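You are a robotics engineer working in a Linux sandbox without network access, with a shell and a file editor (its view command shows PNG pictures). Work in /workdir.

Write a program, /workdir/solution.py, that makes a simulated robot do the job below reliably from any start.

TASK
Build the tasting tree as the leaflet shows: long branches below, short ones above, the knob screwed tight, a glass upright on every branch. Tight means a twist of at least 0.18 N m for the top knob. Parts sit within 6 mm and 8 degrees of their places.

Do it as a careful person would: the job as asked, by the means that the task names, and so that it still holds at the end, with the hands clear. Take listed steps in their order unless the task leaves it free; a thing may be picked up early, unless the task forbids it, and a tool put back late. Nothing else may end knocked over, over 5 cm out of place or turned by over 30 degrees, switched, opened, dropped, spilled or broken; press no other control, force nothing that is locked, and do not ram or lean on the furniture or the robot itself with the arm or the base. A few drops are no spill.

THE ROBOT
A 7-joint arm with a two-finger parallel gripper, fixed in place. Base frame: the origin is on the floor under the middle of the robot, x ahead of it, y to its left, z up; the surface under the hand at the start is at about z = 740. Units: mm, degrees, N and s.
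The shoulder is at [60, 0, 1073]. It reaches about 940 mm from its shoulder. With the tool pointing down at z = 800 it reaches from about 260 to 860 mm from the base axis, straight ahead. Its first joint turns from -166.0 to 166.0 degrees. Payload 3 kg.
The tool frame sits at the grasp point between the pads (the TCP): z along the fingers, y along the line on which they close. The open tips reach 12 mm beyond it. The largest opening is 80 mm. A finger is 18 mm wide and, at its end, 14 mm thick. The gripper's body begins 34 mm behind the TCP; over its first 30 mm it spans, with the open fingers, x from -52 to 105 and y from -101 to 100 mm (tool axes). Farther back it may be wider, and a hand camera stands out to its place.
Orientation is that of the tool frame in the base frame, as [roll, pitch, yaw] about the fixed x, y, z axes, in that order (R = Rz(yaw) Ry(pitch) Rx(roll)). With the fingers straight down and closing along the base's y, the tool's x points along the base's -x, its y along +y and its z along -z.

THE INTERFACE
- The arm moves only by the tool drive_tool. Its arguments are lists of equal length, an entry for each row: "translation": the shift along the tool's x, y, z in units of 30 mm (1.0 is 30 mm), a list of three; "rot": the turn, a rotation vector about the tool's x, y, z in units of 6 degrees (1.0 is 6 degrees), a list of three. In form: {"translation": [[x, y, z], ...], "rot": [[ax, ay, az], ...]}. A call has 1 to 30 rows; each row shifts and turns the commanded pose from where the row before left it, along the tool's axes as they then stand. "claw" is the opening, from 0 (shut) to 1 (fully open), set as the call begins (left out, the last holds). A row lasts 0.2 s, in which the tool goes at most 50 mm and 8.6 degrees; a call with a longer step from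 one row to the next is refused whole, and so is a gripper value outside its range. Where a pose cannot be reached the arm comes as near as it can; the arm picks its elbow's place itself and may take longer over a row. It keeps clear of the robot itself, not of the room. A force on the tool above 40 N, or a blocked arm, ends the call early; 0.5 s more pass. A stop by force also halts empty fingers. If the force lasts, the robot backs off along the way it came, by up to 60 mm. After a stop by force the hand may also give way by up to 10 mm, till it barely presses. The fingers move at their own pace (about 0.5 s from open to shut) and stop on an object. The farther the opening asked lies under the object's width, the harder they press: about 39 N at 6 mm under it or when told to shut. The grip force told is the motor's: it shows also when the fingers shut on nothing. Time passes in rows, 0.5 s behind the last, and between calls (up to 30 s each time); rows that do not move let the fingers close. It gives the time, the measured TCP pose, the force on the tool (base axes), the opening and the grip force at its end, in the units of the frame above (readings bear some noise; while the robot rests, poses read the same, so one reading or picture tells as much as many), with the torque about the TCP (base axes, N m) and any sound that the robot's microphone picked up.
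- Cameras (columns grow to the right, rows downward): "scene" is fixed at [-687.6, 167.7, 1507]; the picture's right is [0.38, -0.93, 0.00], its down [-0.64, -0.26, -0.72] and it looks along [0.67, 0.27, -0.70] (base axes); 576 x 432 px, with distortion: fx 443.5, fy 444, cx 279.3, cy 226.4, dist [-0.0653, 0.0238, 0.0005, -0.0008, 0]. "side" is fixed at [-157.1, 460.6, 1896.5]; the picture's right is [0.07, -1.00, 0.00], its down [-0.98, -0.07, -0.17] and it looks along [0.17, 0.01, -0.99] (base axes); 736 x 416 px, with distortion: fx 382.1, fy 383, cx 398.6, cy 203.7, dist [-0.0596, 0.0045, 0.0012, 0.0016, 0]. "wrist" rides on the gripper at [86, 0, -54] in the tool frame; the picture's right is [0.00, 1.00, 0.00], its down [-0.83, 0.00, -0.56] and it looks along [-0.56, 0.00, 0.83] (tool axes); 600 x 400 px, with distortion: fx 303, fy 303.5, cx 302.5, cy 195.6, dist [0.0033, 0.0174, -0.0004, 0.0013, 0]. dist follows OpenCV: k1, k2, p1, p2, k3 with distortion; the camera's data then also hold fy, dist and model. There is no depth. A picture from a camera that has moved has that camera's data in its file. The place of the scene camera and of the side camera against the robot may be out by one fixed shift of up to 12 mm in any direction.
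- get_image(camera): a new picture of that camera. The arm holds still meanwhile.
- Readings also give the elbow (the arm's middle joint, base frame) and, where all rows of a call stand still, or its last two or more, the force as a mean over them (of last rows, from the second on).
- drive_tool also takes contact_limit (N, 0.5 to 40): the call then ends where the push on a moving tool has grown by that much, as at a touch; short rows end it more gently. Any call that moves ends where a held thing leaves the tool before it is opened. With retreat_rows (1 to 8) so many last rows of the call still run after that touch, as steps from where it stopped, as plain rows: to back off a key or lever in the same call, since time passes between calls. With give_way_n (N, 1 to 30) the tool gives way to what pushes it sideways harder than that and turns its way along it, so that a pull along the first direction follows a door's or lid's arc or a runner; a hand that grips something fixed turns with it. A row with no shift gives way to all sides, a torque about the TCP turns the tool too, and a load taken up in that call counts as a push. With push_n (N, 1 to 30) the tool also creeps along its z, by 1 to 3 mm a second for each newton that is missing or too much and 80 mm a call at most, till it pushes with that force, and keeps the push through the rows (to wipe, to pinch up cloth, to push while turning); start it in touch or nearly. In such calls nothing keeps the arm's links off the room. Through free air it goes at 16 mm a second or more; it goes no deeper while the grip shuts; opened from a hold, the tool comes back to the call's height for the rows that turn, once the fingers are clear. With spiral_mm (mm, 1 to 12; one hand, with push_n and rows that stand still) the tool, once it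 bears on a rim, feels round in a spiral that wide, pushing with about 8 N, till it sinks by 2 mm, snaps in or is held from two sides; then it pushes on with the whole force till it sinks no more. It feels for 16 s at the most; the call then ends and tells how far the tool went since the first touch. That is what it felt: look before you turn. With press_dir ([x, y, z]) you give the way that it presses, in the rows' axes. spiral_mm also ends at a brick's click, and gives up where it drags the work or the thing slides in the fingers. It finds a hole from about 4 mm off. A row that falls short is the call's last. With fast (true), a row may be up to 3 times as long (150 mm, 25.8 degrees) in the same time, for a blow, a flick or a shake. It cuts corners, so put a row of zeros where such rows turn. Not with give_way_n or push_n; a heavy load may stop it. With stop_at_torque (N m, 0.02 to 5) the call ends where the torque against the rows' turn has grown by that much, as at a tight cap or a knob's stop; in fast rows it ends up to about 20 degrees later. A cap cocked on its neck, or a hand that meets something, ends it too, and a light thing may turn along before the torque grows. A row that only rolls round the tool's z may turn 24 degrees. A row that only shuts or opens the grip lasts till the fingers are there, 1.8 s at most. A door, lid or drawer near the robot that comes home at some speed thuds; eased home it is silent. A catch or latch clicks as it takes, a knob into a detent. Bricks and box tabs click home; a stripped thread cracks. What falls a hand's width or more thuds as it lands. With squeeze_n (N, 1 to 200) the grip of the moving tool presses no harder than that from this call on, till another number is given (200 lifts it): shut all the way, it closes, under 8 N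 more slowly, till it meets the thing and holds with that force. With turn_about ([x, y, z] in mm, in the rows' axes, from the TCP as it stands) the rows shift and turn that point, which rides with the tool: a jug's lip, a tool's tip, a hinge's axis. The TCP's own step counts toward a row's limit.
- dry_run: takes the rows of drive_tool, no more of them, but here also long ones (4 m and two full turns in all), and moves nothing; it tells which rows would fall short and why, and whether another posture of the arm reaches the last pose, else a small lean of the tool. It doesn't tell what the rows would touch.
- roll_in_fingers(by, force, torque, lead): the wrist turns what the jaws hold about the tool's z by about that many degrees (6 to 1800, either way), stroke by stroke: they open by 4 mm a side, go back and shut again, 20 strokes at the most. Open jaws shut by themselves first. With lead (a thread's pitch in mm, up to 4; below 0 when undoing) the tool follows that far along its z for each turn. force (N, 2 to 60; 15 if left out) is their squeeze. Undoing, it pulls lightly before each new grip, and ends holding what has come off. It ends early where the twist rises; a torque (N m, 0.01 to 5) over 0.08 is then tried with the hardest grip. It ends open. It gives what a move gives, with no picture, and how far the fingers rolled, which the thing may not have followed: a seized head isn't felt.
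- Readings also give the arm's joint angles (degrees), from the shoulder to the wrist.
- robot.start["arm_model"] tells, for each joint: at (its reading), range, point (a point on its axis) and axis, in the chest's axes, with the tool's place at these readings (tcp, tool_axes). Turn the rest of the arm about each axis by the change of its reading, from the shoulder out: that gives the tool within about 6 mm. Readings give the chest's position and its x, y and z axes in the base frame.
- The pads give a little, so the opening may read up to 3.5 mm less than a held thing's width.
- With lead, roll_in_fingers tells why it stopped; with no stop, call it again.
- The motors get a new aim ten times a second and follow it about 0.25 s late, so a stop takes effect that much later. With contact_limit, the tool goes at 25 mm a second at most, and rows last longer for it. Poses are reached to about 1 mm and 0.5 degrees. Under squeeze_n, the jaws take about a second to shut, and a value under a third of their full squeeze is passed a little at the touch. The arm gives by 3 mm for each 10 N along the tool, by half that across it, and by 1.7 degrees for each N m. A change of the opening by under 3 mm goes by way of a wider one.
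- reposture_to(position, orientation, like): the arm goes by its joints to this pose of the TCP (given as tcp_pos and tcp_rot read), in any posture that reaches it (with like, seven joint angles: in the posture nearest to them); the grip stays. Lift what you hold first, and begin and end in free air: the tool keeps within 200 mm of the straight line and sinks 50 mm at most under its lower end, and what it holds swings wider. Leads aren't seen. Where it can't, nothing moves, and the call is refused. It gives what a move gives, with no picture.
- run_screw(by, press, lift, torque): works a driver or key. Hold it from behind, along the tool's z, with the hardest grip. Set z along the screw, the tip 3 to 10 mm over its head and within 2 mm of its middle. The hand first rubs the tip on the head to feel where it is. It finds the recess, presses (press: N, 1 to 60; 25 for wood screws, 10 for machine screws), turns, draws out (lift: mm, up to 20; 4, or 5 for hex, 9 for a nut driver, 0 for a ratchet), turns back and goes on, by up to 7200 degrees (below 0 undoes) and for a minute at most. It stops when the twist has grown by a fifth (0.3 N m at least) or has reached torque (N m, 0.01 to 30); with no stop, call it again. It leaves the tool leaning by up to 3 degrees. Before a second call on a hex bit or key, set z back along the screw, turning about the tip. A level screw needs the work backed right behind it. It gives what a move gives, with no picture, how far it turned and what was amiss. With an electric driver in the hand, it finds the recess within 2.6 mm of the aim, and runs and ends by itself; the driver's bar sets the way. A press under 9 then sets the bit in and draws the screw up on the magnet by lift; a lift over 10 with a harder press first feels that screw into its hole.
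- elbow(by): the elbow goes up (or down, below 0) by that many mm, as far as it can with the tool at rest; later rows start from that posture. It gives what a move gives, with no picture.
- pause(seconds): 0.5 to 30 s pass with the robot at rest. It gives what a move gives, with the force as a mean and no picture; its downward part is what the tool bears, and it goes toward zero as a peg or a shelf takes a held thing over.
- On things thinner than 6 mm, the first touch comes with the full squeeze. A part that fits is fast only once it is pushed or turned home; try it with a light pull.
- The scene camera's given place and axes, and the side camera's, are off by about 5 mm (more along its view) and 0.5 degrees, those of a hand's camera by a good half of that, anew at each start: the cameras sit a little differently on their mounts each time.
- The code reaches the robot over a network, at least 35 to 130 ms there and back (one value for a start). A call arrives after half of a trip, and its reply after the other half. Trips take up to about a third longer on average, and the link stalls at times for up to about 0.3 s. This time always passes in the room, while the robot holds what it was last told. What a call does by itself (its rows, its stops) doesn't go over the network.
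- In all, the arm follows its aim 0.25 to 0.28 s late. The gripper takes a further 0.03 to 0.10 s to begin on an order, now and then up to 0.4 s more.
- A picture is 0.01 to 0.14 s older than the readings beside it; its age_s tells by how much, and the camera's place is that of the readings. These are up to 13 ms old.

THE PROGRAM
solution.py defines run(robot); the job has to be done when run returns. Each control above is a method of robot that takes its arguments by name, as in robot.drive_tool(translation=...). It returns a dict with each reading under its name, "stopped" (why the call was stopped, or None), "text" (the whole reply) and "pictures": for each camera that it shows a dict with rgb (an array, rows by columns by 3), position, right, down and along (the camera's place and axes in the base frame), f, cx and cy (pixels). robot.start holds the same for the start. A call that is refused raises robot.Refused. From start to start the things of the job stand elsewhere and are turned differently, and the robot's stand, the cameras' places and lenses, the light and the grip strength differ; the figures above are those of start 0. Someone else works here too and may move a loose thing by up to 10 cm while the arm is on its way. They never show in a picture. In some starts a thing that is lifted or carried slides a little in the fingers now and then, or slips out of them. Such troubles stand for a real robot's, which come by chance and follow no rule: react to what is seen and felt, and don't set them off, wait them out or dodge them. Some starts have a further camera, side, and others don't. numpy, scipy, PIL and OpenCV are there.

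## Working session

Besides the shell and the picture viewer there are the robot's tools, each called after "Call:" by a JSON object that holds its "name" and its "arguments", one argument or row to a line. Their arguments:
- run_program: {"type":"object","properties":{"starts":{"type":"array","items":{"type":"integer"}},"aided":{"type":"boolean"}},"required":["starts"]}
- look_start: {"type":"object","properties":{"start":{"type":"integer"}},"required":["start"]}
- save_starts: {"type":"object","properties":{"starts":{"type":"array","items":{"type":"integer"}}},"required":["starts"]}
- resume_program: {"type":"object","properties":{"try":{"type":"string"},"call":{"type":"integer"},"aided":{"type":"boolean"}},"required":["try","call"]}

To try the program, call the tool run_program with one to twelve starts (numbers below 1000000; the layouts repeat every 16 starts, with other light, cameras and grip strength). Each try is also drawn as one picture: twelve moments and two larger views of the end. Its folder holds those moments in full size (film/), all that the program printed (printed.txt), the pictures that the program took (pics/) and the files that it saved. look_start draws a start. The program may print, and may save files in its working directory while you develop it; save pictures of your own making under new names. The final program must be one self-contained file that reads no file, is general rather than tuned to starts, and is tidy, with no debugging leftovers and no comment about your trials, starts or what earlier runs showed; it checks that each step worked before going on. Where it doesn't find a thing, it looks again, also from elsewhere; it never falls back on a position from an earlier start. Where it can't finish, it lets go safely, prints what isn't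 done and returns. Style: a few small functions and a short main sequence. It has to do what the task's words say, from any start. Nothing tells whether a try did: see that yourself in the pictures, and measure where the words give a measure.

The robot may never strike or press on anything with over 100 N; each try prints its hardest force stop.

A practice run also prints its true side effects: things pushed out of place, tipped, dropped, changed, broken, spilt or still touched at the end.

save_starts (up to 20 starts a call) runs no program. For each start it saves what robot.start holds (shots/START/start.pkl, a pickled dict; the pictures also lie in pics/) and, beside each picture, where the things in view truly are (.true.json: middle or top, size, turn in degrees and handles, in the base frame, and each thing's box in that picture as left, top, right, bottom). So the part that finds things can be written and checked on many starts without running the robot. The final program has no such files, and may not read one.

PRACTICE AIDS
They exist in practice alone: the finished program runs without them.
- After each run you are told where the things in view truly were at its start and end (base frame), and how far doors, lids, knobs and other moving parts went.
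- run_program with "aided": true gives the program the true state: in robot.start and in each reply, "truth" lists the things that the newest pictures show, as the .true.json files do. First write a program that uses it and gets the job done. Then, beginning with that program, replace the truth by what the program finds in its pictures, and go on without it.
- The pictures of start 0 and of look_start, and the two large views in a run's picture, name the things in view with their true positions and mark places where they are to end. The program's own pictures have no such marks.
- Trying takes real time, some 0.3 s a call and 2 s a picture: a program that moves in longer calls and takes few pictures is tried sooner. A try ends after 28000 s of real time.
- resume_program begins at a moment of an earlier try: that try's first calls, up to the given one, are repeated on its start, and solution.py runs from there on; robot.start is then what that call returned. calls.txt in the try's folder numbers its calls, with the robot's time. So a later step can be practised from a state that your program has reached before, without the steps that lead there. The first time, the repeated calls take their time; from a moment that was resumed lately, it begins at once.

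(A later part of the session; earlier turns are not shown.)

```bash
cd /workdir; ls; wc -l src/*.py; cat mk.sh; cat x.py; cat devtail.py
```

```text
__pycache__
dev.py
dev2.py
devlog.py
devtail.py
geo.py
h1.py
last.sh
lib.py
m1.py
m2.py
m3.py
meas.py
mk.sh
mont.py
par1.pkl
par2.pkl
pics
runs
shots
shots.sh
showlog.py
solution.py
src
start0
t.py
t2.py
v
x.py
  282 src/a_geometry.py
  170 src/b_vision.py
  114 src/b_vision2.py
  102 src/c_arm.py
  109 src/d_plan.py
  130 src/e_cell.py
   81 src/f_choose.py
  179 src/g_steps.py
 1167 total
#!/bin/bash
# builds a development solution.py from the sources and an experiment file
cd /workdir; python - "$@" <<'P'
import glob,sys
parts=[open(f).read().rstrip('\n') for f in sorted(glob.glob('src/[a-y]_*.py'))]+[open(f).read() for f in (['devtail.py']+sys.argv[1:] if len(sys.argv)>1 else [])]
open('solution.py','w').write('\n\n\n'.join(parts)+'\n')
P
python -m py_compile solution.py
RESUME=None
def run(robot):
    robot=devlog.Rec(robot);t0=time.time()
    cell=restore(robot,RESUME) if robot.start['clock']>0 else Cell(robot)
    lost=robot.start['clock']==0;troubles=0
    while cell.places(False):
        try:
            if lost: recover(cell);lost=False;print([p.kind[0] for p in cell.loose])
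            save(cell,'p%d'%len(cell.places(True)));print('real',round(time.time()-t0))
            advance(cell)
        except Trouble as e:
            print('TROUBLE',e);lost=True;troubles+=1
            if troubles>1: return
        except SystemExit: return
"dev helpers, exec'd after the sources"
import sys,pickle,os,time
sys.path.insert(0,'/workdir')
import devlog
np.set_printoptions(precision=2,suppress=True,linewidth=170)
def save(cell,name):
    P=[p for p in [cell.leaflet,cell.tree,cell.held]+cell.loose]
    pickle.dump(dict(st={k:getattr(cell,k) for k in('drift','mount','table','grip','origin')},parts=[p and (p.kind,p.pose) for p in P],places=[p.pose for s in cell.steps for p in s],aim=cell.arm.aim),open(name+'.ck','wb'))
    print('CK',name,'call',cell.robot.n,'t',cell.arm.reply['clock'])
def restore(robot,path):
    d=pickle.load(open(path,'rb'));cell=Cell(robot);cell.__dict__.update(d['st']);P=[p and Part(*p) for p in d['parts']]
    cell.leaflet,cell.tree,cell.held,*cell.loose=P
    for p,q in zip([p for s in cell.steps for p in s],d['places']): cell.fill(p,q)
    cell.arm.aim=d['aim'];return cell
def trace(tag,part,trial,views,others):
    sc=support(trial,views,others);print(f'  {tag} {part.kind} #{SHOT[0]}',six(inverse(part.pose)@trial.pose),f'{sc[0]:.2f}/{sc[1]}');shot(views[-1],[trial],others)
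def six(p): return np.r_[p[:3,3],turn_of(p)]
def tell(cell,tag,ref=None):
    r=cell.arm.reply;a=cell.arm
    print(tag,'t',r['clock'],'F',a.force,'T',r['torque'],'w',r['gripper_width'],r['gripper_force'],'' if ref is None else six(inverse(ref)@a.pose),r['stopped'] or '',{k:v for k,v in r.items() if k not in KNOWN} or '')
KNOWN={'clock','tcp_pos','tcp_rot','wrist_force','torque','gripper_width','gripper_force','joint angles','elbow','stopped','text','pictures','truth','mean force','chest position','chest axes','stops so far',"joints allow a turn about the tool's z of"}
SHOT=[0]
def shot(view,parts,others=None):
    im=(255*(view.lens['rgb'][:,:,::-1]/255.)**.7).astype(np.uint8).copy()
    for p in parts:
        for u in view.outline(p,parts if others is None else others)[1]: cv2.circle(im,tuple(np.round(u*16).astype(int).tolist()),8,(255,0,255),-1,cv2.LINE_AA,4)
    cv2.imwrite('shot%03d.jpg'%SHOT[0],im);SHOT[0]+=1
```

```bash
cd /workdir; cat src/a_geometry.py src/b_vision.py
```

```text
"""Builds the tasting tree in the leaflet's order, guided by the wrist camera.

Lengths are in mm, angles in degrees, and poses are 4 x 4 matrices in the base frame.
"""
import collections
import functools
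import itertools
from typing import NamedTuple

import cv2
import numpy as np
from scipy.spatial import ConvexHull, Delaunay, KDTree
from scipy.spatial.transform import Rotation

TABLE_Z = 740.0
SHOULDER = np.array([60.0, 0.0])
SHOULDER_Z = 1073.0
CAMERA_AT = np.array([86.0, 0.0, -54.0])
CAMERA_LOOKS = np.array([-0.56, 0.0, 0.83])


class Trouble(Exception):
    """A step did not work out."""


# ---------------------------------------------------------------- poses

def shift(x=0.0, y=0.0, z=0.0, rx=0.0, ry=0.0, rz=0.0):
    """The pose of a shift and a rotation vector."""
    pose = np.eye(4)
    pose[:3, :3] = cv2.Rodrigues(np.radians([float(rx), ry, rz]))[0]
    pose[:3, 3] = x, y, z
    return pose


def inverse(pose):
    return np.linalg.inv(pose)


def apply(pose, points):
    return np.asarray(points, float) @ pose[:3, :3].T + pose[:3, 3]


def turn_of(pose):
    return Rotation.from_matrix(pose[:3, :3]).as_rotvec(degrees=True)


def bearing(vector):
    return np.degrees(np.arctan2(vector[1], vector[0]))


def wrap(angle, low=-180.0, period=360.0):
    return (angle - low) % period + low


def tilt_of(pose):
    return np.degrees(np.arccos(np.clip(pose[2, 2], -1, 1)))


def distance(a, b):
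    return np.linalg.norm(a[:3, 3] - b[:3, 3])


def raised(pose, by):
    return shift(z=by) @ pose


def backed(hand, by):
    return hand @ shift(z=-by)


def hand_at(point, heading, lean=0.0):
    """Fingers down, the camera facing along `heading`; `lean` tips the hand to the camera's side."""
    return shift(*point, rz=heading) @ shift(ry=180.0 - lean)


def looking_at(point, heading, lean, away):
    """The hand's pose that puts a point in the middle of the wrist camera's picture."""
    return hand_at(point, heading, lean) @ shift(*-(CAMERA_AT + away * CAMERA_LOOKS))


# ---------------------------------------------------------------- shapes

def line(a, b, step, least=3):
    """Points between two ends, with their direction."""
    length = np.linalg.norm(b - a)
    count = max(least, int(length / step))
    along = (np.arange(count) + 0.7) / (count + 0.4)
    return np.hstack([a + np.outer(along, b - a), np.tile((b - a) / length, (count, 1))])


def circle(x, radius, z):
    """Points round a level circle, with their direction."""
    a = np.linspace(0, 2 * np.pi, int(np.clip(2.4 * radius, 16, 96)), endpoint=False)
    return np.c_[x + radius * np.cos(a), radius * np.sin(a), z + 0 * a, -np.sin(a), np.cos(a), 0 * a]


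def square(half, frame):
    corners = apply(frame, [[half, half, 0], [-half, half, 0], [-half, -half, 0], [half, -half, 0]])
    return np.vstack([line(corners[i - 1], corners[i], 2.0) for i in range(4)])


def crossed(enter, leave):
    """Whether rays that enter and leave a solid at these shares of their length pass through it."""
    return (leave > np.maximum(enter, 0) + 1e-6) & (enter < 1)


class Box:
    def __init__(self, xs, ys, zs, **turn):
        low, high = np.sort(np.array([xs, ys, zs], float), axis=1).T
        self.half = (high - low) / 2
        self.frame = shift(**turn) @ shift(*(high + low) / 2)
        self.into = inverse(self.frame)
        self.corners = apply(self.frame, np.array(list(itertools.product((-1, 1), repeat=3))) * self.half)

    def edges(self):
        return np.vstack([line(self.corners[i], self.corners[i | bit], 3.0)
                          for i in range(8) for bit in (1, 2, 4) if not i & bit])

    def contour(self, eye):
        return np.empty((0, 6))

    def cloud(self):
        ticks = [np.linspace(-half, half, int(half / 4.5) + 2) for half in self.half]
        return apply(self.frame, list(itertools.product(*ticks)))

    def hides(self, points, eye, slack):
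        start = apply(self.into, points)
        ray = apply(self.into, eye) - start + 1e-9
        a, b = (-self.half - slack - start) / ray, (self.half + slack - start) / ray
        return crossed(np.minimum(a, b).max(1), np.maximum(a, b).min(1))

    def gap(self, points):
        outside = np.abs(apply(self.into, points)) - self.half
        return np.linalg.norm(np.maximum(outside, 0), axis=1) + np.minimum(outside.max(1), 0)


class Round:
    """An upright cylinder or cone about a point of the x axis."""

    def __init__(self, radius, z0, z1, top=None, x=0.0):
        self.x, self.r0, self.r1, self.z0, self.z1 = x, radius, top or radius, z0, z1

    def edges(self):
        return np.vstack([circle(self.x, self.r0, self.z0), circle(self.x, self.r1, self.z1)])

    def contour(self, eye):
        to_eye = eye[:2] - [self.x, 0]
        radius = self.r0 + (self.r1 - self.r0) * (eye[2] - self.z0) / (self.z1 - self.z0)
        if radius >= np.linalg.norm(to_eye):
            return np.empty((0, 6))
        spread = np.degrees(np.arccos(radius / np.linalg.norm(to_eye)))
        sides = [shift(self.x, rz=bearing(to_eye) + side * spread) for side in (-1, 1)]
        return np.vstack([line(*apply(side, [[self.r0, 0, self.z0], [self.r1, 0, self.z1]]), 3.0)
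                          for side in sides])

    def cloud(self):
        levels = np.linspace(0, 1, int((self.z1 - self.z0) / 12) + 2)
        wall = [circle(self.x, self.r0 + t * (self.r1 - self.r0), self.z0 + t * (self.z1 - self.z0))
                for t in levels]
        lid = [circle(self.x, r, self.z1) for r in np.arange(self.r1 - 14, 0, -14)]
        return np.vstack(wall + lid)[::2, :3]

    def hides(self, points, eye, slack):
        start, ray = points - [self.x, 0, 0], eye - points + 1e-9
        radius = np.clip(self.r0 + (self.r1 - self.r0) * (points[:, 2] - self.z0) / (self.z1 - self.z0),
                         self.r0, self.r1) if slack < 0 else self.r1
        a, b = (ray[:, :2] ** 2).sum(1), (start[:, :2] * ray[:, :2]).sum(1)
        root = np.sqrt(np.maximum(b * b - a * ((start[:, :2] ** 2).sum(1) - (radius + slack) ** 2), 0))
        low, high = (self.z0 - slack - start[:, 2]) / ray[:, 2], (self.z1 + slack - start[:, 2]) / ray[:, 2]
        return crossed(np.maximum((-b - root) / a, np.minimum(low, high)),
                       np.minimum((root - b) / a, np.maximum(low, high)))

    def gap(self, points):
        radial = np.hypot(points[:, 0] - self.x, points[:, 1]) - self.r1
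        axial = np.maximum(self.z0 - points[:, 2], points[:, 2] - self.z1)
        return np.hypot(np.maximum(radial, 0), np.maximum(axial, 0)) + np.minimum(np.maximum(radial, axial), 0)


class Shape:
    """Solids, and marks: the further edges that show on them."""

    def __init__(self, solids, marks=()):
        self.solids = solids
        self.marks = list(marks)

    def edges(self):
        return np.vstack([solid.edges() for solid in self.solids] + self.marks)

    def cloud(self):
        return np.vstack([solid.cloud() for solid in self.solids])

    def hides(self, points, eye, slack):
        return np.any([solid.hides(points, eye, slack) for solid in self.solids], axis=0)

    def outline(self, eye):
        """The edges in sight from a point of the shape's own frame."""
        edges = np.vstack([self.edges] + [solid.contour(eye) for solid in self.solids])
        return edges[~self.hides(edges[:, :3], eye, -0.25)]

    def gap(self, points):
        return np.min([solid.gap(points) for solid in self.solids], axis=0)


class Placed:
    """A shape at a pose, as one solid of a larger shape."""

    def __init__(self, shape, pose):
        self.shape, self.pose, self.into = shape, pose, inverse(pose)

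    def edges(self):
        return np.empty((0, 6))

    def contour(self, eye):
        edges = self.shape.outline(apply(self.into, eye))
        return np.hstack([apply(self.pose, edges[:, :3]), edges[:, 3:] @ self.pose[:3, :3].T])

    def cloud(self):
        return apply(self.pose, self.shape.cloud)

    def hides(self, points, eye, slack):
        return self.shape.hides(apply(self.into, points), apply(self.into, eye), slack)

    def gap(self, points):
        return self.shape.gap(apply(self.into, points))


SOCKET_RADIUS = 21.0
LOWER_HUB_TOP, UPPER_HUB_TOP, STUD_TOP = 69.0, 163.0, 174.0
PEG, DISH_FLOOR = 19.0, 3.0
DISH_AT = {"long branch": 84.0, "short branch": 55.0}


def sockets(z):
    return [square(4.1, shift(rz=90 * k) @ shift(SOCKET_RADIUS, 0, z)) for k in range(4)]


def branch(dish):
    """The origin is under the peg, and x points to the dish."""
    end, wide = dish - 24.9, (-3.9, 3.9)
    return Shape([Round(24.7, 0, 12.3, x=dish), Box((-3.7, end), wide, (19, 30)),
                  Box(wide, wide, (0, 19)), Box((end - 7.6, end), wide, (0, 19))], [circle(dish, 22.2, 12.3)])


SHAPES = {
    "foot": Shape([Round(74.8, 0, 14.2), Round(29.6, 45, LOWER_HUB_TOP), Round(2.7, UPPER_HUB_TOP, STUD_TOP),
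                   Box((-3.65, 3.65), (-3.65, 3.65), (LOWER_HUB_TOP, UPPER_HUB_TOP), rz=45)],
                  sockets(LOWER_HUB_TOP)),
    "long branch": branch(DISH_AT["long branch"]),
    "short branch": branch(DISH_AT["short branch"]),
    "sleeve": Shape([Round(11.9, 0, 70)], [circle(0, 7.0, 70)]),
    "hub": Shape([Round(29.6, 0, 24)], sockets(24) + [square(4.1, shift(z=24))]),
    "knob": Shape([Round(9.9, 0, 15), Round(14.0, 15, 34)]),
    "glass": Shape([Round(19.2, 0, 68.2, top=26.1)]),
    "leaflet": Shape([Box((0, 297), (-210, 210), (-1, 1), ry=-60)]),
}


def fingers(opening):
    half = opening / 2
    return [Box(xs, (side * (half + inner), side * (half + outer)), zs) for side in (-1, 1)
            for xs, inner, outer, zs in (((-9, 9), 0, 15, (-8, 12)), ((-10.5, 10.5), 3, 27, (-34, -8)))]


class Part:
    def __init__(self, kind, pose, shape=None):
        self.kind, self.pose, self.shape = kind, pose, shape or SHAPES[kind]

    def copy(self, change=np.eye(4)):
        return Part(self.kind, self.pose @ change, self.shape)

    @property
    def at(self):
        return self.pose[:3, 3]

    @property
    def cloud(self):
        return apply(self.pose, self.shape.cloud)


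# ---------------------------------------------------------------- pictures

def sample(image, pixels):
    """An image's values at an array of pixels."""
    count = pixels.size // 2
    flat = np.resize(pixels.astype(np.float32), (count // 256 + 1, 256, 2))
    values = cv2.remap(image, flat, None, cv2.INTER_LINEAR, borderMode=cv2.BORDER_REPLICATE)
    return values.reshape(flat.size // 2, -1)[:count].reshape(pixels.shape[:-1] + image.shape[2:])


def grain_of(image, blur):
    """The direction of the edges as a vector of twice their angle, of length up to one."""
    gx, gy = (cv2.Sobel(image, -1, *d, scale=1 / 8) for d in ((1, 0), (0, 1)))
    tensor = np.dstack([(gx * gx - gy * gy).sum(2), 2 * (gx * gy).sum(2), (gx * gx + gy * gy).sum(2)])
    tensor = cv2.GaussianBlur(tensor, (0, 0), 0.7)
    return cv2.GaussianBlur(tensor[..., :2] / (tensor[..., 2:] + 0.005), (0, 0), blur)


def doubled(normals):
    return np.stack([normals[..., 0] ** 2 - normals[..., 1] ** 2, 2 * normals[..., 0] * normals[..., 1]], -1)


def colours_of(rgb):
    """Masks of the table's green, of brass, of the knob's red, of the leaflet's white, and of grey."""
    smooth = cv2.blur(rgb, (3, 3))
    logs = np.log(smooth + 8)
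    red, yellow = logs[..., 0] - logs[..., 1], logs[..., 1] - logs[..., 2]
    red -= np.percentile(red, 4)
    green = red < 0.13
    level, cast = np.median(smooth[..., 1][green]), np.median(yellow[green])
    masks = {"green": green & (yellow < cast + 0.3), "red": red > 0.85}
    masks["brass"] = ((yellow > cast + 0.3) | (smooth[..., 0] > 245)) & ~masks["red"]
    masks["grey"] = ~(masks["green"] | masks["red"] | masks["brass"])
    masks["white"] = (smooth.min(2) > 1.3 * level) & ~green & (yellow < cast + 0.2)
    return {name: mask.astype(np.float32) for name, mask in masks.items()}


class View:
    """A picture, with what is needed to compare it with shapes."""

    def __init__(self, picture, hand=None, opening=0.0):
        self.lens, self.hand, self.stated = picture, hand, np.eye(4)
        self.stated[:3] = np.column_stack([picture[key] for key in ("right", "down", "along", "position")])
        self.camera = self.stated
        self.fingers = Shape(fingers(opening))
        rgb = picture["rgb"].astype(np.float32)
        logs = np.log(rgb + 8)
        self.tones = np.dstack([0.25 * np.sqrt(rgb + 4).mean(2), 2 * (logs[..., 0] - logs[..., 1]),
                                1.5 * (logs[..., 1] - logs[..., 2])])
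        self.grain = grain_of(self.tones, 0.7)
        self.colours = colours_of(rgb)

    def project(self, points, camera=None):
        local = apply(inverse(self.camera if camera is None else camera), points)
        x, y = (local[..., i] / np.maximum(local[..., 2], 1) for i in (0, 1))
        k1, k2, p1, p2, _ = self.lens["dist"]
        r2 = np.minimum(x * x + y * y, 3)
        scale = 1 + k1 * r2 + k2 * r2 * r2 + 2 * (p1 * y + p2 * x)
        return np.stack([(x * scale + p2 * r2) * self.lens["f"] + self.lens["cx"],
                         (y * scale + p1 * r2) * self.lens["fy"] + self.lens["cy"]], -1)

    def sees(self, points, others=()):
        """Which points are in the picture and hidden neither by the fingers nor by other parts."""
        eye, pixels = self.camera[:3, 3], self.project(points)
        seen = ((pixels > 4) & (pixels < np.array(self.tones.shape[1::-1]) - 5)).all(1)
        screens = [(other.shape, other.pose, 0.8) for other in others]
        screens += [] if self.hand is None else [(self.fingers, self.hand, 1.5)]
        for shape, pose, slack in screens:
            if seen.any():
                into = inverse(pose)
                seen[seen] = ~shape.hides(apply(into, points[seen]), apply(into, eye), slack)
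        return seen

    def outline(self, part, others=()):
        """The part's edge points in sight (in its own frame), their pixels and the edges' normals."""
        edges = part.shape.outline(apply(inverse(part.pose), self.camera[:3, 3]))
        edges = edges[self.sees(apply(part.pose, edges[:, :3]), [o for o in others if o is not part])]
        pixels = self.project(apply(part.pose, edges[:, :3]))
        along = self.project(apply(part.pose, edges[:, :3] + edges[:, 3:])) - pixels
        length = np.linalg.norm(along, axis=1)
        keep = length > 0.25
        return edges[keep, :3], pixels[keep], (along[:, ::-1] * [-1, 1])[keep] / length[keep, None]

    def match(self, part, reach, others=()):
        """Edge points of the part, with the nearest edge in the picture across each, and its normal."""
        points, pixels, normals = self.outline(part, others)
        if len(points) == 0:
            return points, pixels, normals
        steps = np.arange(-reach - 1, reach + 1.01, 0.5)
        across = pixels[:, None] + steps[:, None] * normals[:, None]
        profile = sum(sample(self.tones, across + side * (normals[:, None, ::-1] * [-1, 1]))
                      for side in (-1, 0, 1)) / 3
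        slope, steps = np.linalg.norm(profile[:, 3:] - profile[:, :-3], axis=2), steps[1:-2] + 0.25
        before, here, after = slope[:, :-2], slope[:, 1:-1], slope[:, 2:]
        merit = np.minimum(here, 0.5) * (here >= np.maximum(before, after)) * np.exp(-(steps[1:-1] / reach) ** 2)
        offset = steps[1:-1] + 0.25 * (before - after) / np.minimum(before - 2 * here + after, -1e-6)
        offset, found = offset[np.arange(len(points)), merit.argmax(1)], merit.max(1) > 0.08
        return points[found], (pixels + offset[:, None] * normals)[found], normals[found]


def support(part, views, others=()):
    """How well the pictures show the part's edges (up to 1), and how many edge points are in sight."""
    scores = [np.zeros(0)]
    for view in views:
        _, pixels, normals = view.outline(part, others)
        if len(pixels):
            scores.append((sample(view.grain, pixels) * doubled(normals)).sum(1))
    scores = np.concatenate(scores)
    return scores.sum() / (len(scores) + 10), len(scores)


def settle(residuals, play, gone, softness):
    """A robust least-squares step for unknowns that may vary by about `play` each and have `gone` so far."""
    errors = residuals(np.zeros(len(play)))
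    slopes = np.column_stack([(residuals(0.01 * unit) - errors) / 0.01 if free else 0 * errors
                              for unit, free in zip(np.eye(len(play)), play)]) * play
    step = np.zeros(len(play))
    for _ in range(8):
        weighted = slopes.T / (1 + ((errors + slopes @ step) / softness) ** 2)
        step = -np.linalg.solve(weighted @ slopes + np.eye(len(play)), weighted @ errors + gone / (play + 1e-9))
    return step * play


ON_TABLE = (10, 10, 0, 0, 0, 10)
ROUND = ("sleeve", "knob", "glass")


def fit(part, views, others=(), play=ON_TABLE, reaches=(4, 3, 2, 1.5), mount_play=(0,) * 6):
    """Moves the part (and, given play, the camera on its mount) till its edges lie on the pictures'."""
    play = np.array(play + mount_play, float)
    play[5] *= part.kind not in ROUND
    gone = np.zeros(12)
    for reach in reaches:
        matches = [view.match(part, reach, others) for view in views]

        def residuals(x):
            pose, nudge = part.pose @ shift(*x[:6]), shift(*x[6:])
            return np.concatenate([((view.project(apply(pose, points), view.camera @ nudge) - pixels) * normals).sum(1)
                                   for view, (points, pixels, normals) in zip(views, matches)])

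        step = settle(residuals, play, gone, reach / 4)
        gone += step
        part.pose = part.pose @ shift(*step[:6])
        for view in views:
            view.camera = view.camera @ shift(*step[6:])


def scan(part, views, others, shifts, turns):
    """Moves the part by the best of some turns (in its own frame) and shifts (in the base frame)."""
    trials, scores = [part.copy(turn) for turn in turns], []
    for trial in trials:
        total, count = np.zeros(len(shifts)), 10
        for view in views:
            points, _, normals = view.outline(trial, [other for other in others if other is not part])
            keep = slice(None, None, len(points) // 300 + 1)
            grain = sample(view.grain, view.project(apply(trial.pose, points[keep]) + shifts[:, None]))
            total, count = total + (grain * doubled(normals[keep])).sum((1, 2)), count + len(points[keep])
        scores.append(total / count)
    turn, place = np.unravel_index(np.argmax(scores), np.shape(scores))
    part.pose = shift(*shifts[place]) @ trials[turn].pose


def mesh(span, step, axes=np.eye(3)[:2]):
    """A square of shifts along two axes."""
    ticks = np.arange(-span, span + 0.01, step)
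    return np.array(list(itertools.product(ticks, ticks))) @ axes


def yaws(angles):
    return [shift(rz=angle) for angle in angles]
```

```bash
cd /workdir; cat src/b_vision2.py src/c_arm.py src/d_plan.py
```

```text
# ---------------------------------------------------------------- finding parts

def rays_to_level(view, mask, z):
    """Where the pixels of a mask's largest patch lie on a level plane."""
    count, labels, stats, _ = cv2.connectedComponentsWithStats(cv2.erode(mask, np.ones((3, 3))).astype(np.uint8))
    if count < 2:
        return np.empty((0, 2))
    pixels = np.argwhere((labels == 1 + stats[1:, 4].argmax())[::3, ::3])[:, ::-1] * 3.0
    lens = view.lens
    matrix = np.array([[lens["f"], 0, lens["cx"]], [0, lens["fy"], lens["cy"]], [0, 0, 1.0]])
    flat = cv2.undistortPoints(pixels[:, None].copy(), matrix, np.array(lens["dist"], float))[:, 0]
    rays, eye = np.c_[flat, np.ones(len(flat))] @ view.camera[:3, :3].T, view.camera[:3, 3]
    rays = rays[rays[:, 2] < -0.2]
    return (eye + rays * (z - eye[2]) / rays[:, 2:])[:, :2]


def table_top(views, step):
    """A grid over as much of the table within reach as the views have shown."""
    green = np.vstack([rays_to_level(view, view.colours["green"], TABLE_Z) for view in views])
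    grid = np.mgrid[-1000:1000:step, -1000:1000:step].reshape(2, -1).T
    grid = grid[np.hypot(*grid.T) < 1000] + SHOULDER
    grid = grid[Delaunay(green[ConvexHull(green).vertices]).find_simplex(grid) >= 0]
    return np.c_[grid, np.full(len(grid), TABLE_Z)]


def tint(views, points, colour, others=()):
    """The share of the views that show a colour at each point, and the number that see the point."""
    seen = np.array([view.sees(points, others) for view in views])
    shown = np.array([sample(view.colours[colour], view.project(points)) for view in views])
    return (seen * shown).sum(0) / (seen.sum(0) + 0.01), seen.sum(0)


def find_leaflet(views):
    """The pose in which the card covers most white and has least white beside it."""
    card = SHAPES["leaflet"].solids[0]
    inside = [(x, y, 0) for x in np.linspace(-0.93, 0.6, 6) for y in np.linspace(-0.95, 0.95, 8)]
    beside = [point for t in np.linspace(-1, 1, 8) for point in ((-1.1, t, 0), (t, -1.07, 0), (t, 1.07, 0))]
    points = apply(card.frame, card.half * np.array(inside + beside))
    signs = np.r_[np.ones(len(inside)), -np.ones(len(beside))]
    grid = table_top(views, 25.0)
    white, seen = tint(views, grid + [0, 0, 60], "white")
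    middle = np.median(grid[np.argsort(-white * np.minimum(seen, 3))[:80]], axis=0)
    pose = shift(*middle, rz=bearing(middle[:2] - SHOULDER))
    for step, ticks in ((40.0, range(-4, 5)), (16.0, range(-3, 4)), (6.0, range(-2, 3))):
        poses = [pose @ shift(step * i, step * j, rz=step * k / 5) for i, j, k in itertools.product(ticks, repeat=3)]
        white, seen = tint(views, np.vstack([apply(pose, points) for pose in poses]), "white")
        pose = poses[(((white - 0.4) * np.sqrt(seen)).reshape(len(poses), -1) @ signs).argmax()]
    leaflet = Part("leaflet", pose)
    fit(leaflet, views, reaches=(10, 8, 6, 4, 3))
    return leaflet


SEEN = 0.42
RINGS = {"foot": (14.2, 74.8, "grey"), "hub": (24, 29.6, "brass"), "branch": (12.3, 24.7, "brass"),
         "glass": (68.2, 26.1, "grey"), "sleeve": (70, 11.9, "grey"), "knob": (28, 14.0, "red")}


def ring_places(family, views, grid, others, most):
    """The places on the table over which the family's top rim shows best, in its colour."""
    z, radius, colour = RINGS[family]
    colour = "brass" if family == "foot" else colour
    share, _ = tint(views, grid + [0, 0, LOWER_HUB_TOP if family == "foot" else z], colour, others)
    grid = grid[share > 0.45]
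    a = np.linspace(0, 2 * np.pi, 20, endpoint=False)
    ring, total, count = np.c_[radius * np.cos(a), radius * np.sin(a), z + 0 * a], np.zeros(len(grid)), 0.5
    for view in views:
        seen = view.sees(grid + [0, 0, z], others)
        if seen.any():
            pixels = view.project(grid[seen, None] + ring)
            along = np.roll(pixels, 1, 1) - np.roll(pixels, -1, 1)
            along /= np.linalg.norm(along, axis=2, keepdims=True) + 1e-9
            total[seen] -= (sample(view.grain, pixels) * doubled(along)).sum(2).mean(1)
        count = count + seen
    score, places = total / count, []
    while len(places) < most and len(grid) and score.max() > 0.15:
        places.append(grid[score.argmax()])
        score[np.linalg.norm(grid - places[-1], axis=1) < 22] = 0
    return places


def guesses_at(family, place, views, others):
    """Parts that may stand at a place; a branch's bar tells its direction."""
    if family != "branch":
        return [Part(family, shift(*place))]
    yaws = np.arange(0, 360, 3.0)
    bar = np.array([(-r, side, 29) for side in (0, -11, 11) for r in range(30, 58, 4)])
    points = np.vstack([apply(shift(*place, rz=yaw), bar) for yaw in yaws])
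    brass = tint(views, points, "brass", others)[0].reshape(len(yaws), 3, -1).mean(2) @ [1, -0.2, -0.2]
    yaw = yaws[(brass + np.roll(brass, 1) + np.roll(brass, -1)).argmax()]
    return [Part(kind, shift(*place, rz=yaw) @ shift(-dish)) for kind, dish in DISH_AT.items()]


def overlap(a, b):
    return distance(a.pose, b.pose) < 250 and b.shape.gap(apply(inverse(b.pose) @ a.pose, a.shape.cloud)).min() < -1


def find_parts(families, views, grid, others):
    """The parts that stand on the grid besides the others, best seen first."""
    found = []
    for family in families:
        for place in ring_places(family, views, grid, others, 14 if family in ("branch", "glass") else 3):
            rated = []
            for part in guesses_at(family, place, views, others):
                if family in ("foot", "hub"):
                    scan(part, views, others, mesh(1.5, 1.5), yaws(range(0, 90, 6)))
                fit(part, views, others)
                part.score, count = support(part, views, others)
                rated.append(((part.score - 0.3) * count, part))
            found.append(max(rated, key=lambda pair: pair[0])[1])
    parts = []
    for part in sorted(found, key=lambda part: -part.score):
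        if part.score > SEEN and not any(overlap(part, other) for other in parts + list(others)):
            parts.append(part)
    return parts
# ---------------------------------------------------------------- the arm

def rows_between(poses):
    steps = [inverse(a) @ b for a, b in zip(poses, poses[1:])]
    return {"translation": [(step[:3, 3] / 30).tolist() for step in steps],
            "rot": [(turn_of(step) / 6).tolist() for step in steps]}


def heading_of(hand):
    return bearing(hand[:3, 1]) - 90


def azimuth(pose):
    return bearing(pose[:2, 3] - SHOULDER)


def radius_of(pose):
    return np.linalg.norm(pose[:2, 3] - SHOULDER)


def wrist_turn(hand):
    """The hand's heading against the direction from the shoulder, in the range that the wrist has."""
    return wrap(heading_of(hand) - azimuth(hand), -120)


def glide(start, end, step, wrist=0.0, ease=True):
    """Poses on an arc round the shoulder, the wrist turning by about `wrist`."""
    swing = wrap(azimuth(end) - azimuth(start))
    spin = swing + wrist + wrap(heading_of(end) - heading_of(start) - swing - wrist)
    tip = turn_of(inverse(start) @ shift(rz=-spin) @ end)
    radii, heights = np.array([radius_of(start), radius_of(end)]), np.array([start[2, 3], end[2, 3]])
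    length = np.linalg.norm([np.radians(swing) * radii.max(), np.ptp(radii), np.ptp(heights)])
    pace = np.ones(int(np.ceil(max(length / step, np.hypot(spin, np.linalg.norm(tip)) / 7.5, 1))))
    if ease and len(pace) > 1:
        pace = np.r_[0.3, 0.7, pace[1:], 0.7, 0.3]
    poses = []
    for t in np.cumsum(pace) / pace.sum():
        pose = shift(rz=spin * t) @ start @ shift(0, 0, 0, *tip * t)
        pose[:3, 3] = apply(shift(*SHOULDER, rz=azimuth(start) + swing * t),
                            [radii @ [1 - t, t], 0, heights @ [1 - t, t]])
        poses.append(pose)
    return poses


class Arm:
    """Moves the hand to poses, keeping an estimate of the pose that the motors aim at."""

    def __init__(self, robot):
        self.robot = robot
        self.reply = robot.start
        self.aim = self.pose

    @property
    def pose(self):
        pose = shift(*self.reply["tcp_pos"])
        pose[:3, :3] = Rotation.from_euler("xyz", self.reply["tcp_rot"], degrees=True).as_matrix()
        return pose

    @property
    def opening(self):
        return self.reply["gripper_width"]

    @property
    def force(self):
        return np.array(self.reply.get("mean force", self.reply["wrist_force"]), float)

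    @property
    def wrist(self):
        """The wrist's turn as it stands, which may lie a little outside its usual range."""
        return wrap(wrist_turn(self.aim), 15 - self.reply["joint angles"][6] - 180)

    def note(self, reply, trust=1.0):
        """Takes in a reply; `trust` is how far the aim's estimate follows the measured pose."""
        self.reply = reply
        error = inverse(self.aim) @ self.pose
        if reply["stopped"] or np.linalg.norm(error[:3, 3]) > 8:
            trust = 1.0
        self.aim = self.aim @ shift(*trust * error[:3, 3], *trust * turn_of(error))

    def follow(self, poses, trust=0.6, **options):
        """Runs through the poses; tells whether that went without a stop."""
        for part in np.array_split(poses, (len(poses) + 29) // 30):
            reply = self.robot.drive_tool(**rows_between([self.aim, *part]), **options)
            self.aim = part[-1]
            self.note(reply, trust)
            if reply["stopped"]:
                return False
        return True

    def move(self, goal, step=40.0, still=0, **options):
        return self.follow(glide(self.aim, goal, step, ease=step > 10) + [goal] * still, **options)

    def rest(self, rows=3, trust=0.0, **options):
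        return self.follow([self.aim] * rows, trust, **options)

    def can_pass(self, goals):
        """Whether the arm reaches these poses one after the other."""
        poses, turn = [self.aim], self.wrist
        for goal in goals:
            way = glide(poses[-1], goal, 40.0, wrist_turn(goal) - turn, ease=False)
            poses, turn = poses + way[::-1][::6][::-1], wrist_turn(goal)
        return "would fall short" not in self.robot.dry_run(**rows_between(poses))
# ---------------------------------------------------------------- room for the hand

PALM = [Box((-24, 24), (-102, 102), (-34, -60)), Box((-32, 32), (-104, 104), (-60, -125)),
        Box((-53, -24), (-17, 17), (-36, -80)), Box((74, 106), (-15, 15), (-45, -84)),
        Box((24, 80), (-7, 7), (-62, -100)), Box((-45, 45), (-45, 45), (-100, -270)),
        Box((-30, 30), (-92, 92), (-105, -165))]
FOREARM = Box((-55, 390), (-85, 85), (-52, 52))
UPPER_ARM_LENGTH, FOREARM_LENGTH = 326.6, 392.8
HOVER, LEAST_GAP = 60.0, 2.0


def forearm_of(hand):
    """The forearm's frame, from the wrist towards the elbow, and the reach that the arm has to spare."""
    shoulder, back = np.r_[SHOULDER, SHOULDER_Z], apply(hand, [0, 0, -210])
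    inward = np.cross(hand[:3, 2], np.cross(shoulder - back, hand[:3, 2]))
    wrist = back + 88 * inward / np.linalg.norm(inward)
    span = np.linalg.norm(shoulder - wrist)
    bend = np.arccos(min((span ** 2 + FOREARM_LENGTH ** 2 - UPPER_ARM_LENGTH ** 2) / (2 * span * FOREARM_LENGTH), 1))
    rise = np.degrees(bend + np.arcsin((shoulder - wrist)[2] / span))
    frame = shift(*wrist, rz=bearing(shoulder - wrist)) @ shift(ry=-rise)
    return frame, UPPER_ARM_LENGTH + FOREARM_LENGTH - span


class Room:
    """The free space that some parts leave for the hand, at an opening of the fingers."""

    def __init__(self, parts, opening):
        self.cloud = np.vstack([part.cloud for part in parts])
        self.hand = Shape(PALM + fingers(opening))
        self.corners = np.vstack([solid.corners for solid in PALM])

    def gap(self, hand):
        local = apply(inverse(hand), self.cloud)
        near = local[(np.abs(local[:, :2]).max(1) < 135) & (local[:, 2] < 45)]
        high = self.cloud[self.cloud[:, 2] > hand[2, 3] + 40]
        return min(self.hand.gap(near).min(initial=30), apply(hand, self.corners)[:, 2].min() - TABLE_Z,
                   FOREARM.gap(apply(inverse(forearm_of(hand)[0]), high)).min(initial=99) - 5)

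    def gap_round(self, kind, pose):
        local = apply(inverse(pose), self.cloud)
        return SHAPES[kind].gap(local[np.abs(local).max(1) < 140]).min(initial=30)

    def cost(self, hand):
        """How awkward a pose and the ways to and from it are; infinite where they cannot be."""
        spare, gap = forearm_of(hand)[1], 30
        for pose in (hand, backed(hand, 25), backed(hand, HOVER), raised(hand, 25), raised(hand, 70)):
            gap = min(gap, self.gap(pose)) if spare > 2 else 0
            if gap < LEAST_GAP:
                return np.inf
        turn = abs(wrist_turn(hand) - 60)
        return 0.25 * max(14 - gap, 0) ** 2 + turn / 40 + max(turn - 150, 0) / 3 + max(30 - spare, 0) / 3


# ---------------------------------------------------------------- the leaflet's steps

class Handling(NamedTuple):
    grips: list      # hand poses in the part's frame, the best first
    turns: range     # the turns about its upright that leave the part the same
    width: float     # between the pads
    opening: float   # of the fingers on their way to and from the part
    squeeze: float   # N
    entry: float     # how high over its seat the part first meets the tree


def grips(point, headings):
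    return [hand_at(point, heading, lean) for lean in (0, 10, -12, 20, -24, 30, -36) for heading in headings]


ANY_TURN = range(0, 360, 15)
HANDLING = {
    "long branch": Handling(grips((45, 0, 24), (180, 0)), range(1), 8, 28, 200, 19),
    "short branch": Handling(grips((22, 0, 24), (180, 0)), range(1), 8, 28, 200, 19),
    "sleeve": Handling(grips((0, 0, 64), [0]), ANY_TURN, 24, 46, 200, 105),
    "hub": Handling(grips((0, 0, 17), range(0, 90, 15)), range(0, 360, 90), 59, 80, 200, 35),
    "knob": Handling(grips((0, 0, 26), [0]), ANY_TURN, 28, 50, 200, 11),
    "glass": Handling(grips((0, 0, 60), [0]), ANY_TURN, 51, 70, 20, 10),
}


class Place:
    """Where a part belongs, in the foot's frame; `pose` is where it was seen once it is there."""

    def __init__(self, kind, offset, on=None):
        self.kind, self.offset, self.on, self.pose = kind, offset, on, None

    @property
    def seat(self):
        if self.on is None:
            return self.offset
        return (self.on.seat if self.on.pose is None else self.on.pose) @ self.offset


def leaflet_steps():
    """The places to be filled, step by step."""
    def branches(kind, level, on=None):
        return [Place(kind, shift(rz=90 * k) @ shift(SOCKET_RADIUS, 0, level - PEG), on) for k in range(4)]

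    def glasses(branches):
        return [Place("glass", shift(DISH_AT[on.kind], 0, DISH_FLOOR), on) for on in branches]

    hub = Place("hub", shift(z=UPPER_HUB_TOP - 24, rz=45))
    long, short = branches("long branch", LOWER_HUB_TOP), branches("short branch", 24, hub)
    return [long, [Place("sleeve", shift(z=LOWER_HUB_TOP))], [hub], [Place("knob", shift(z=UPPER_HUB_TOP))],
            short, glasses(long), glasses(short)]


def tree_shape(members):
    """The foot with parts on it, given as kinds with poses."""
    return Shape([Placed(SHAPES[kind], pose) for kind, pose in [("foot", np.eye(4))] + members])
```

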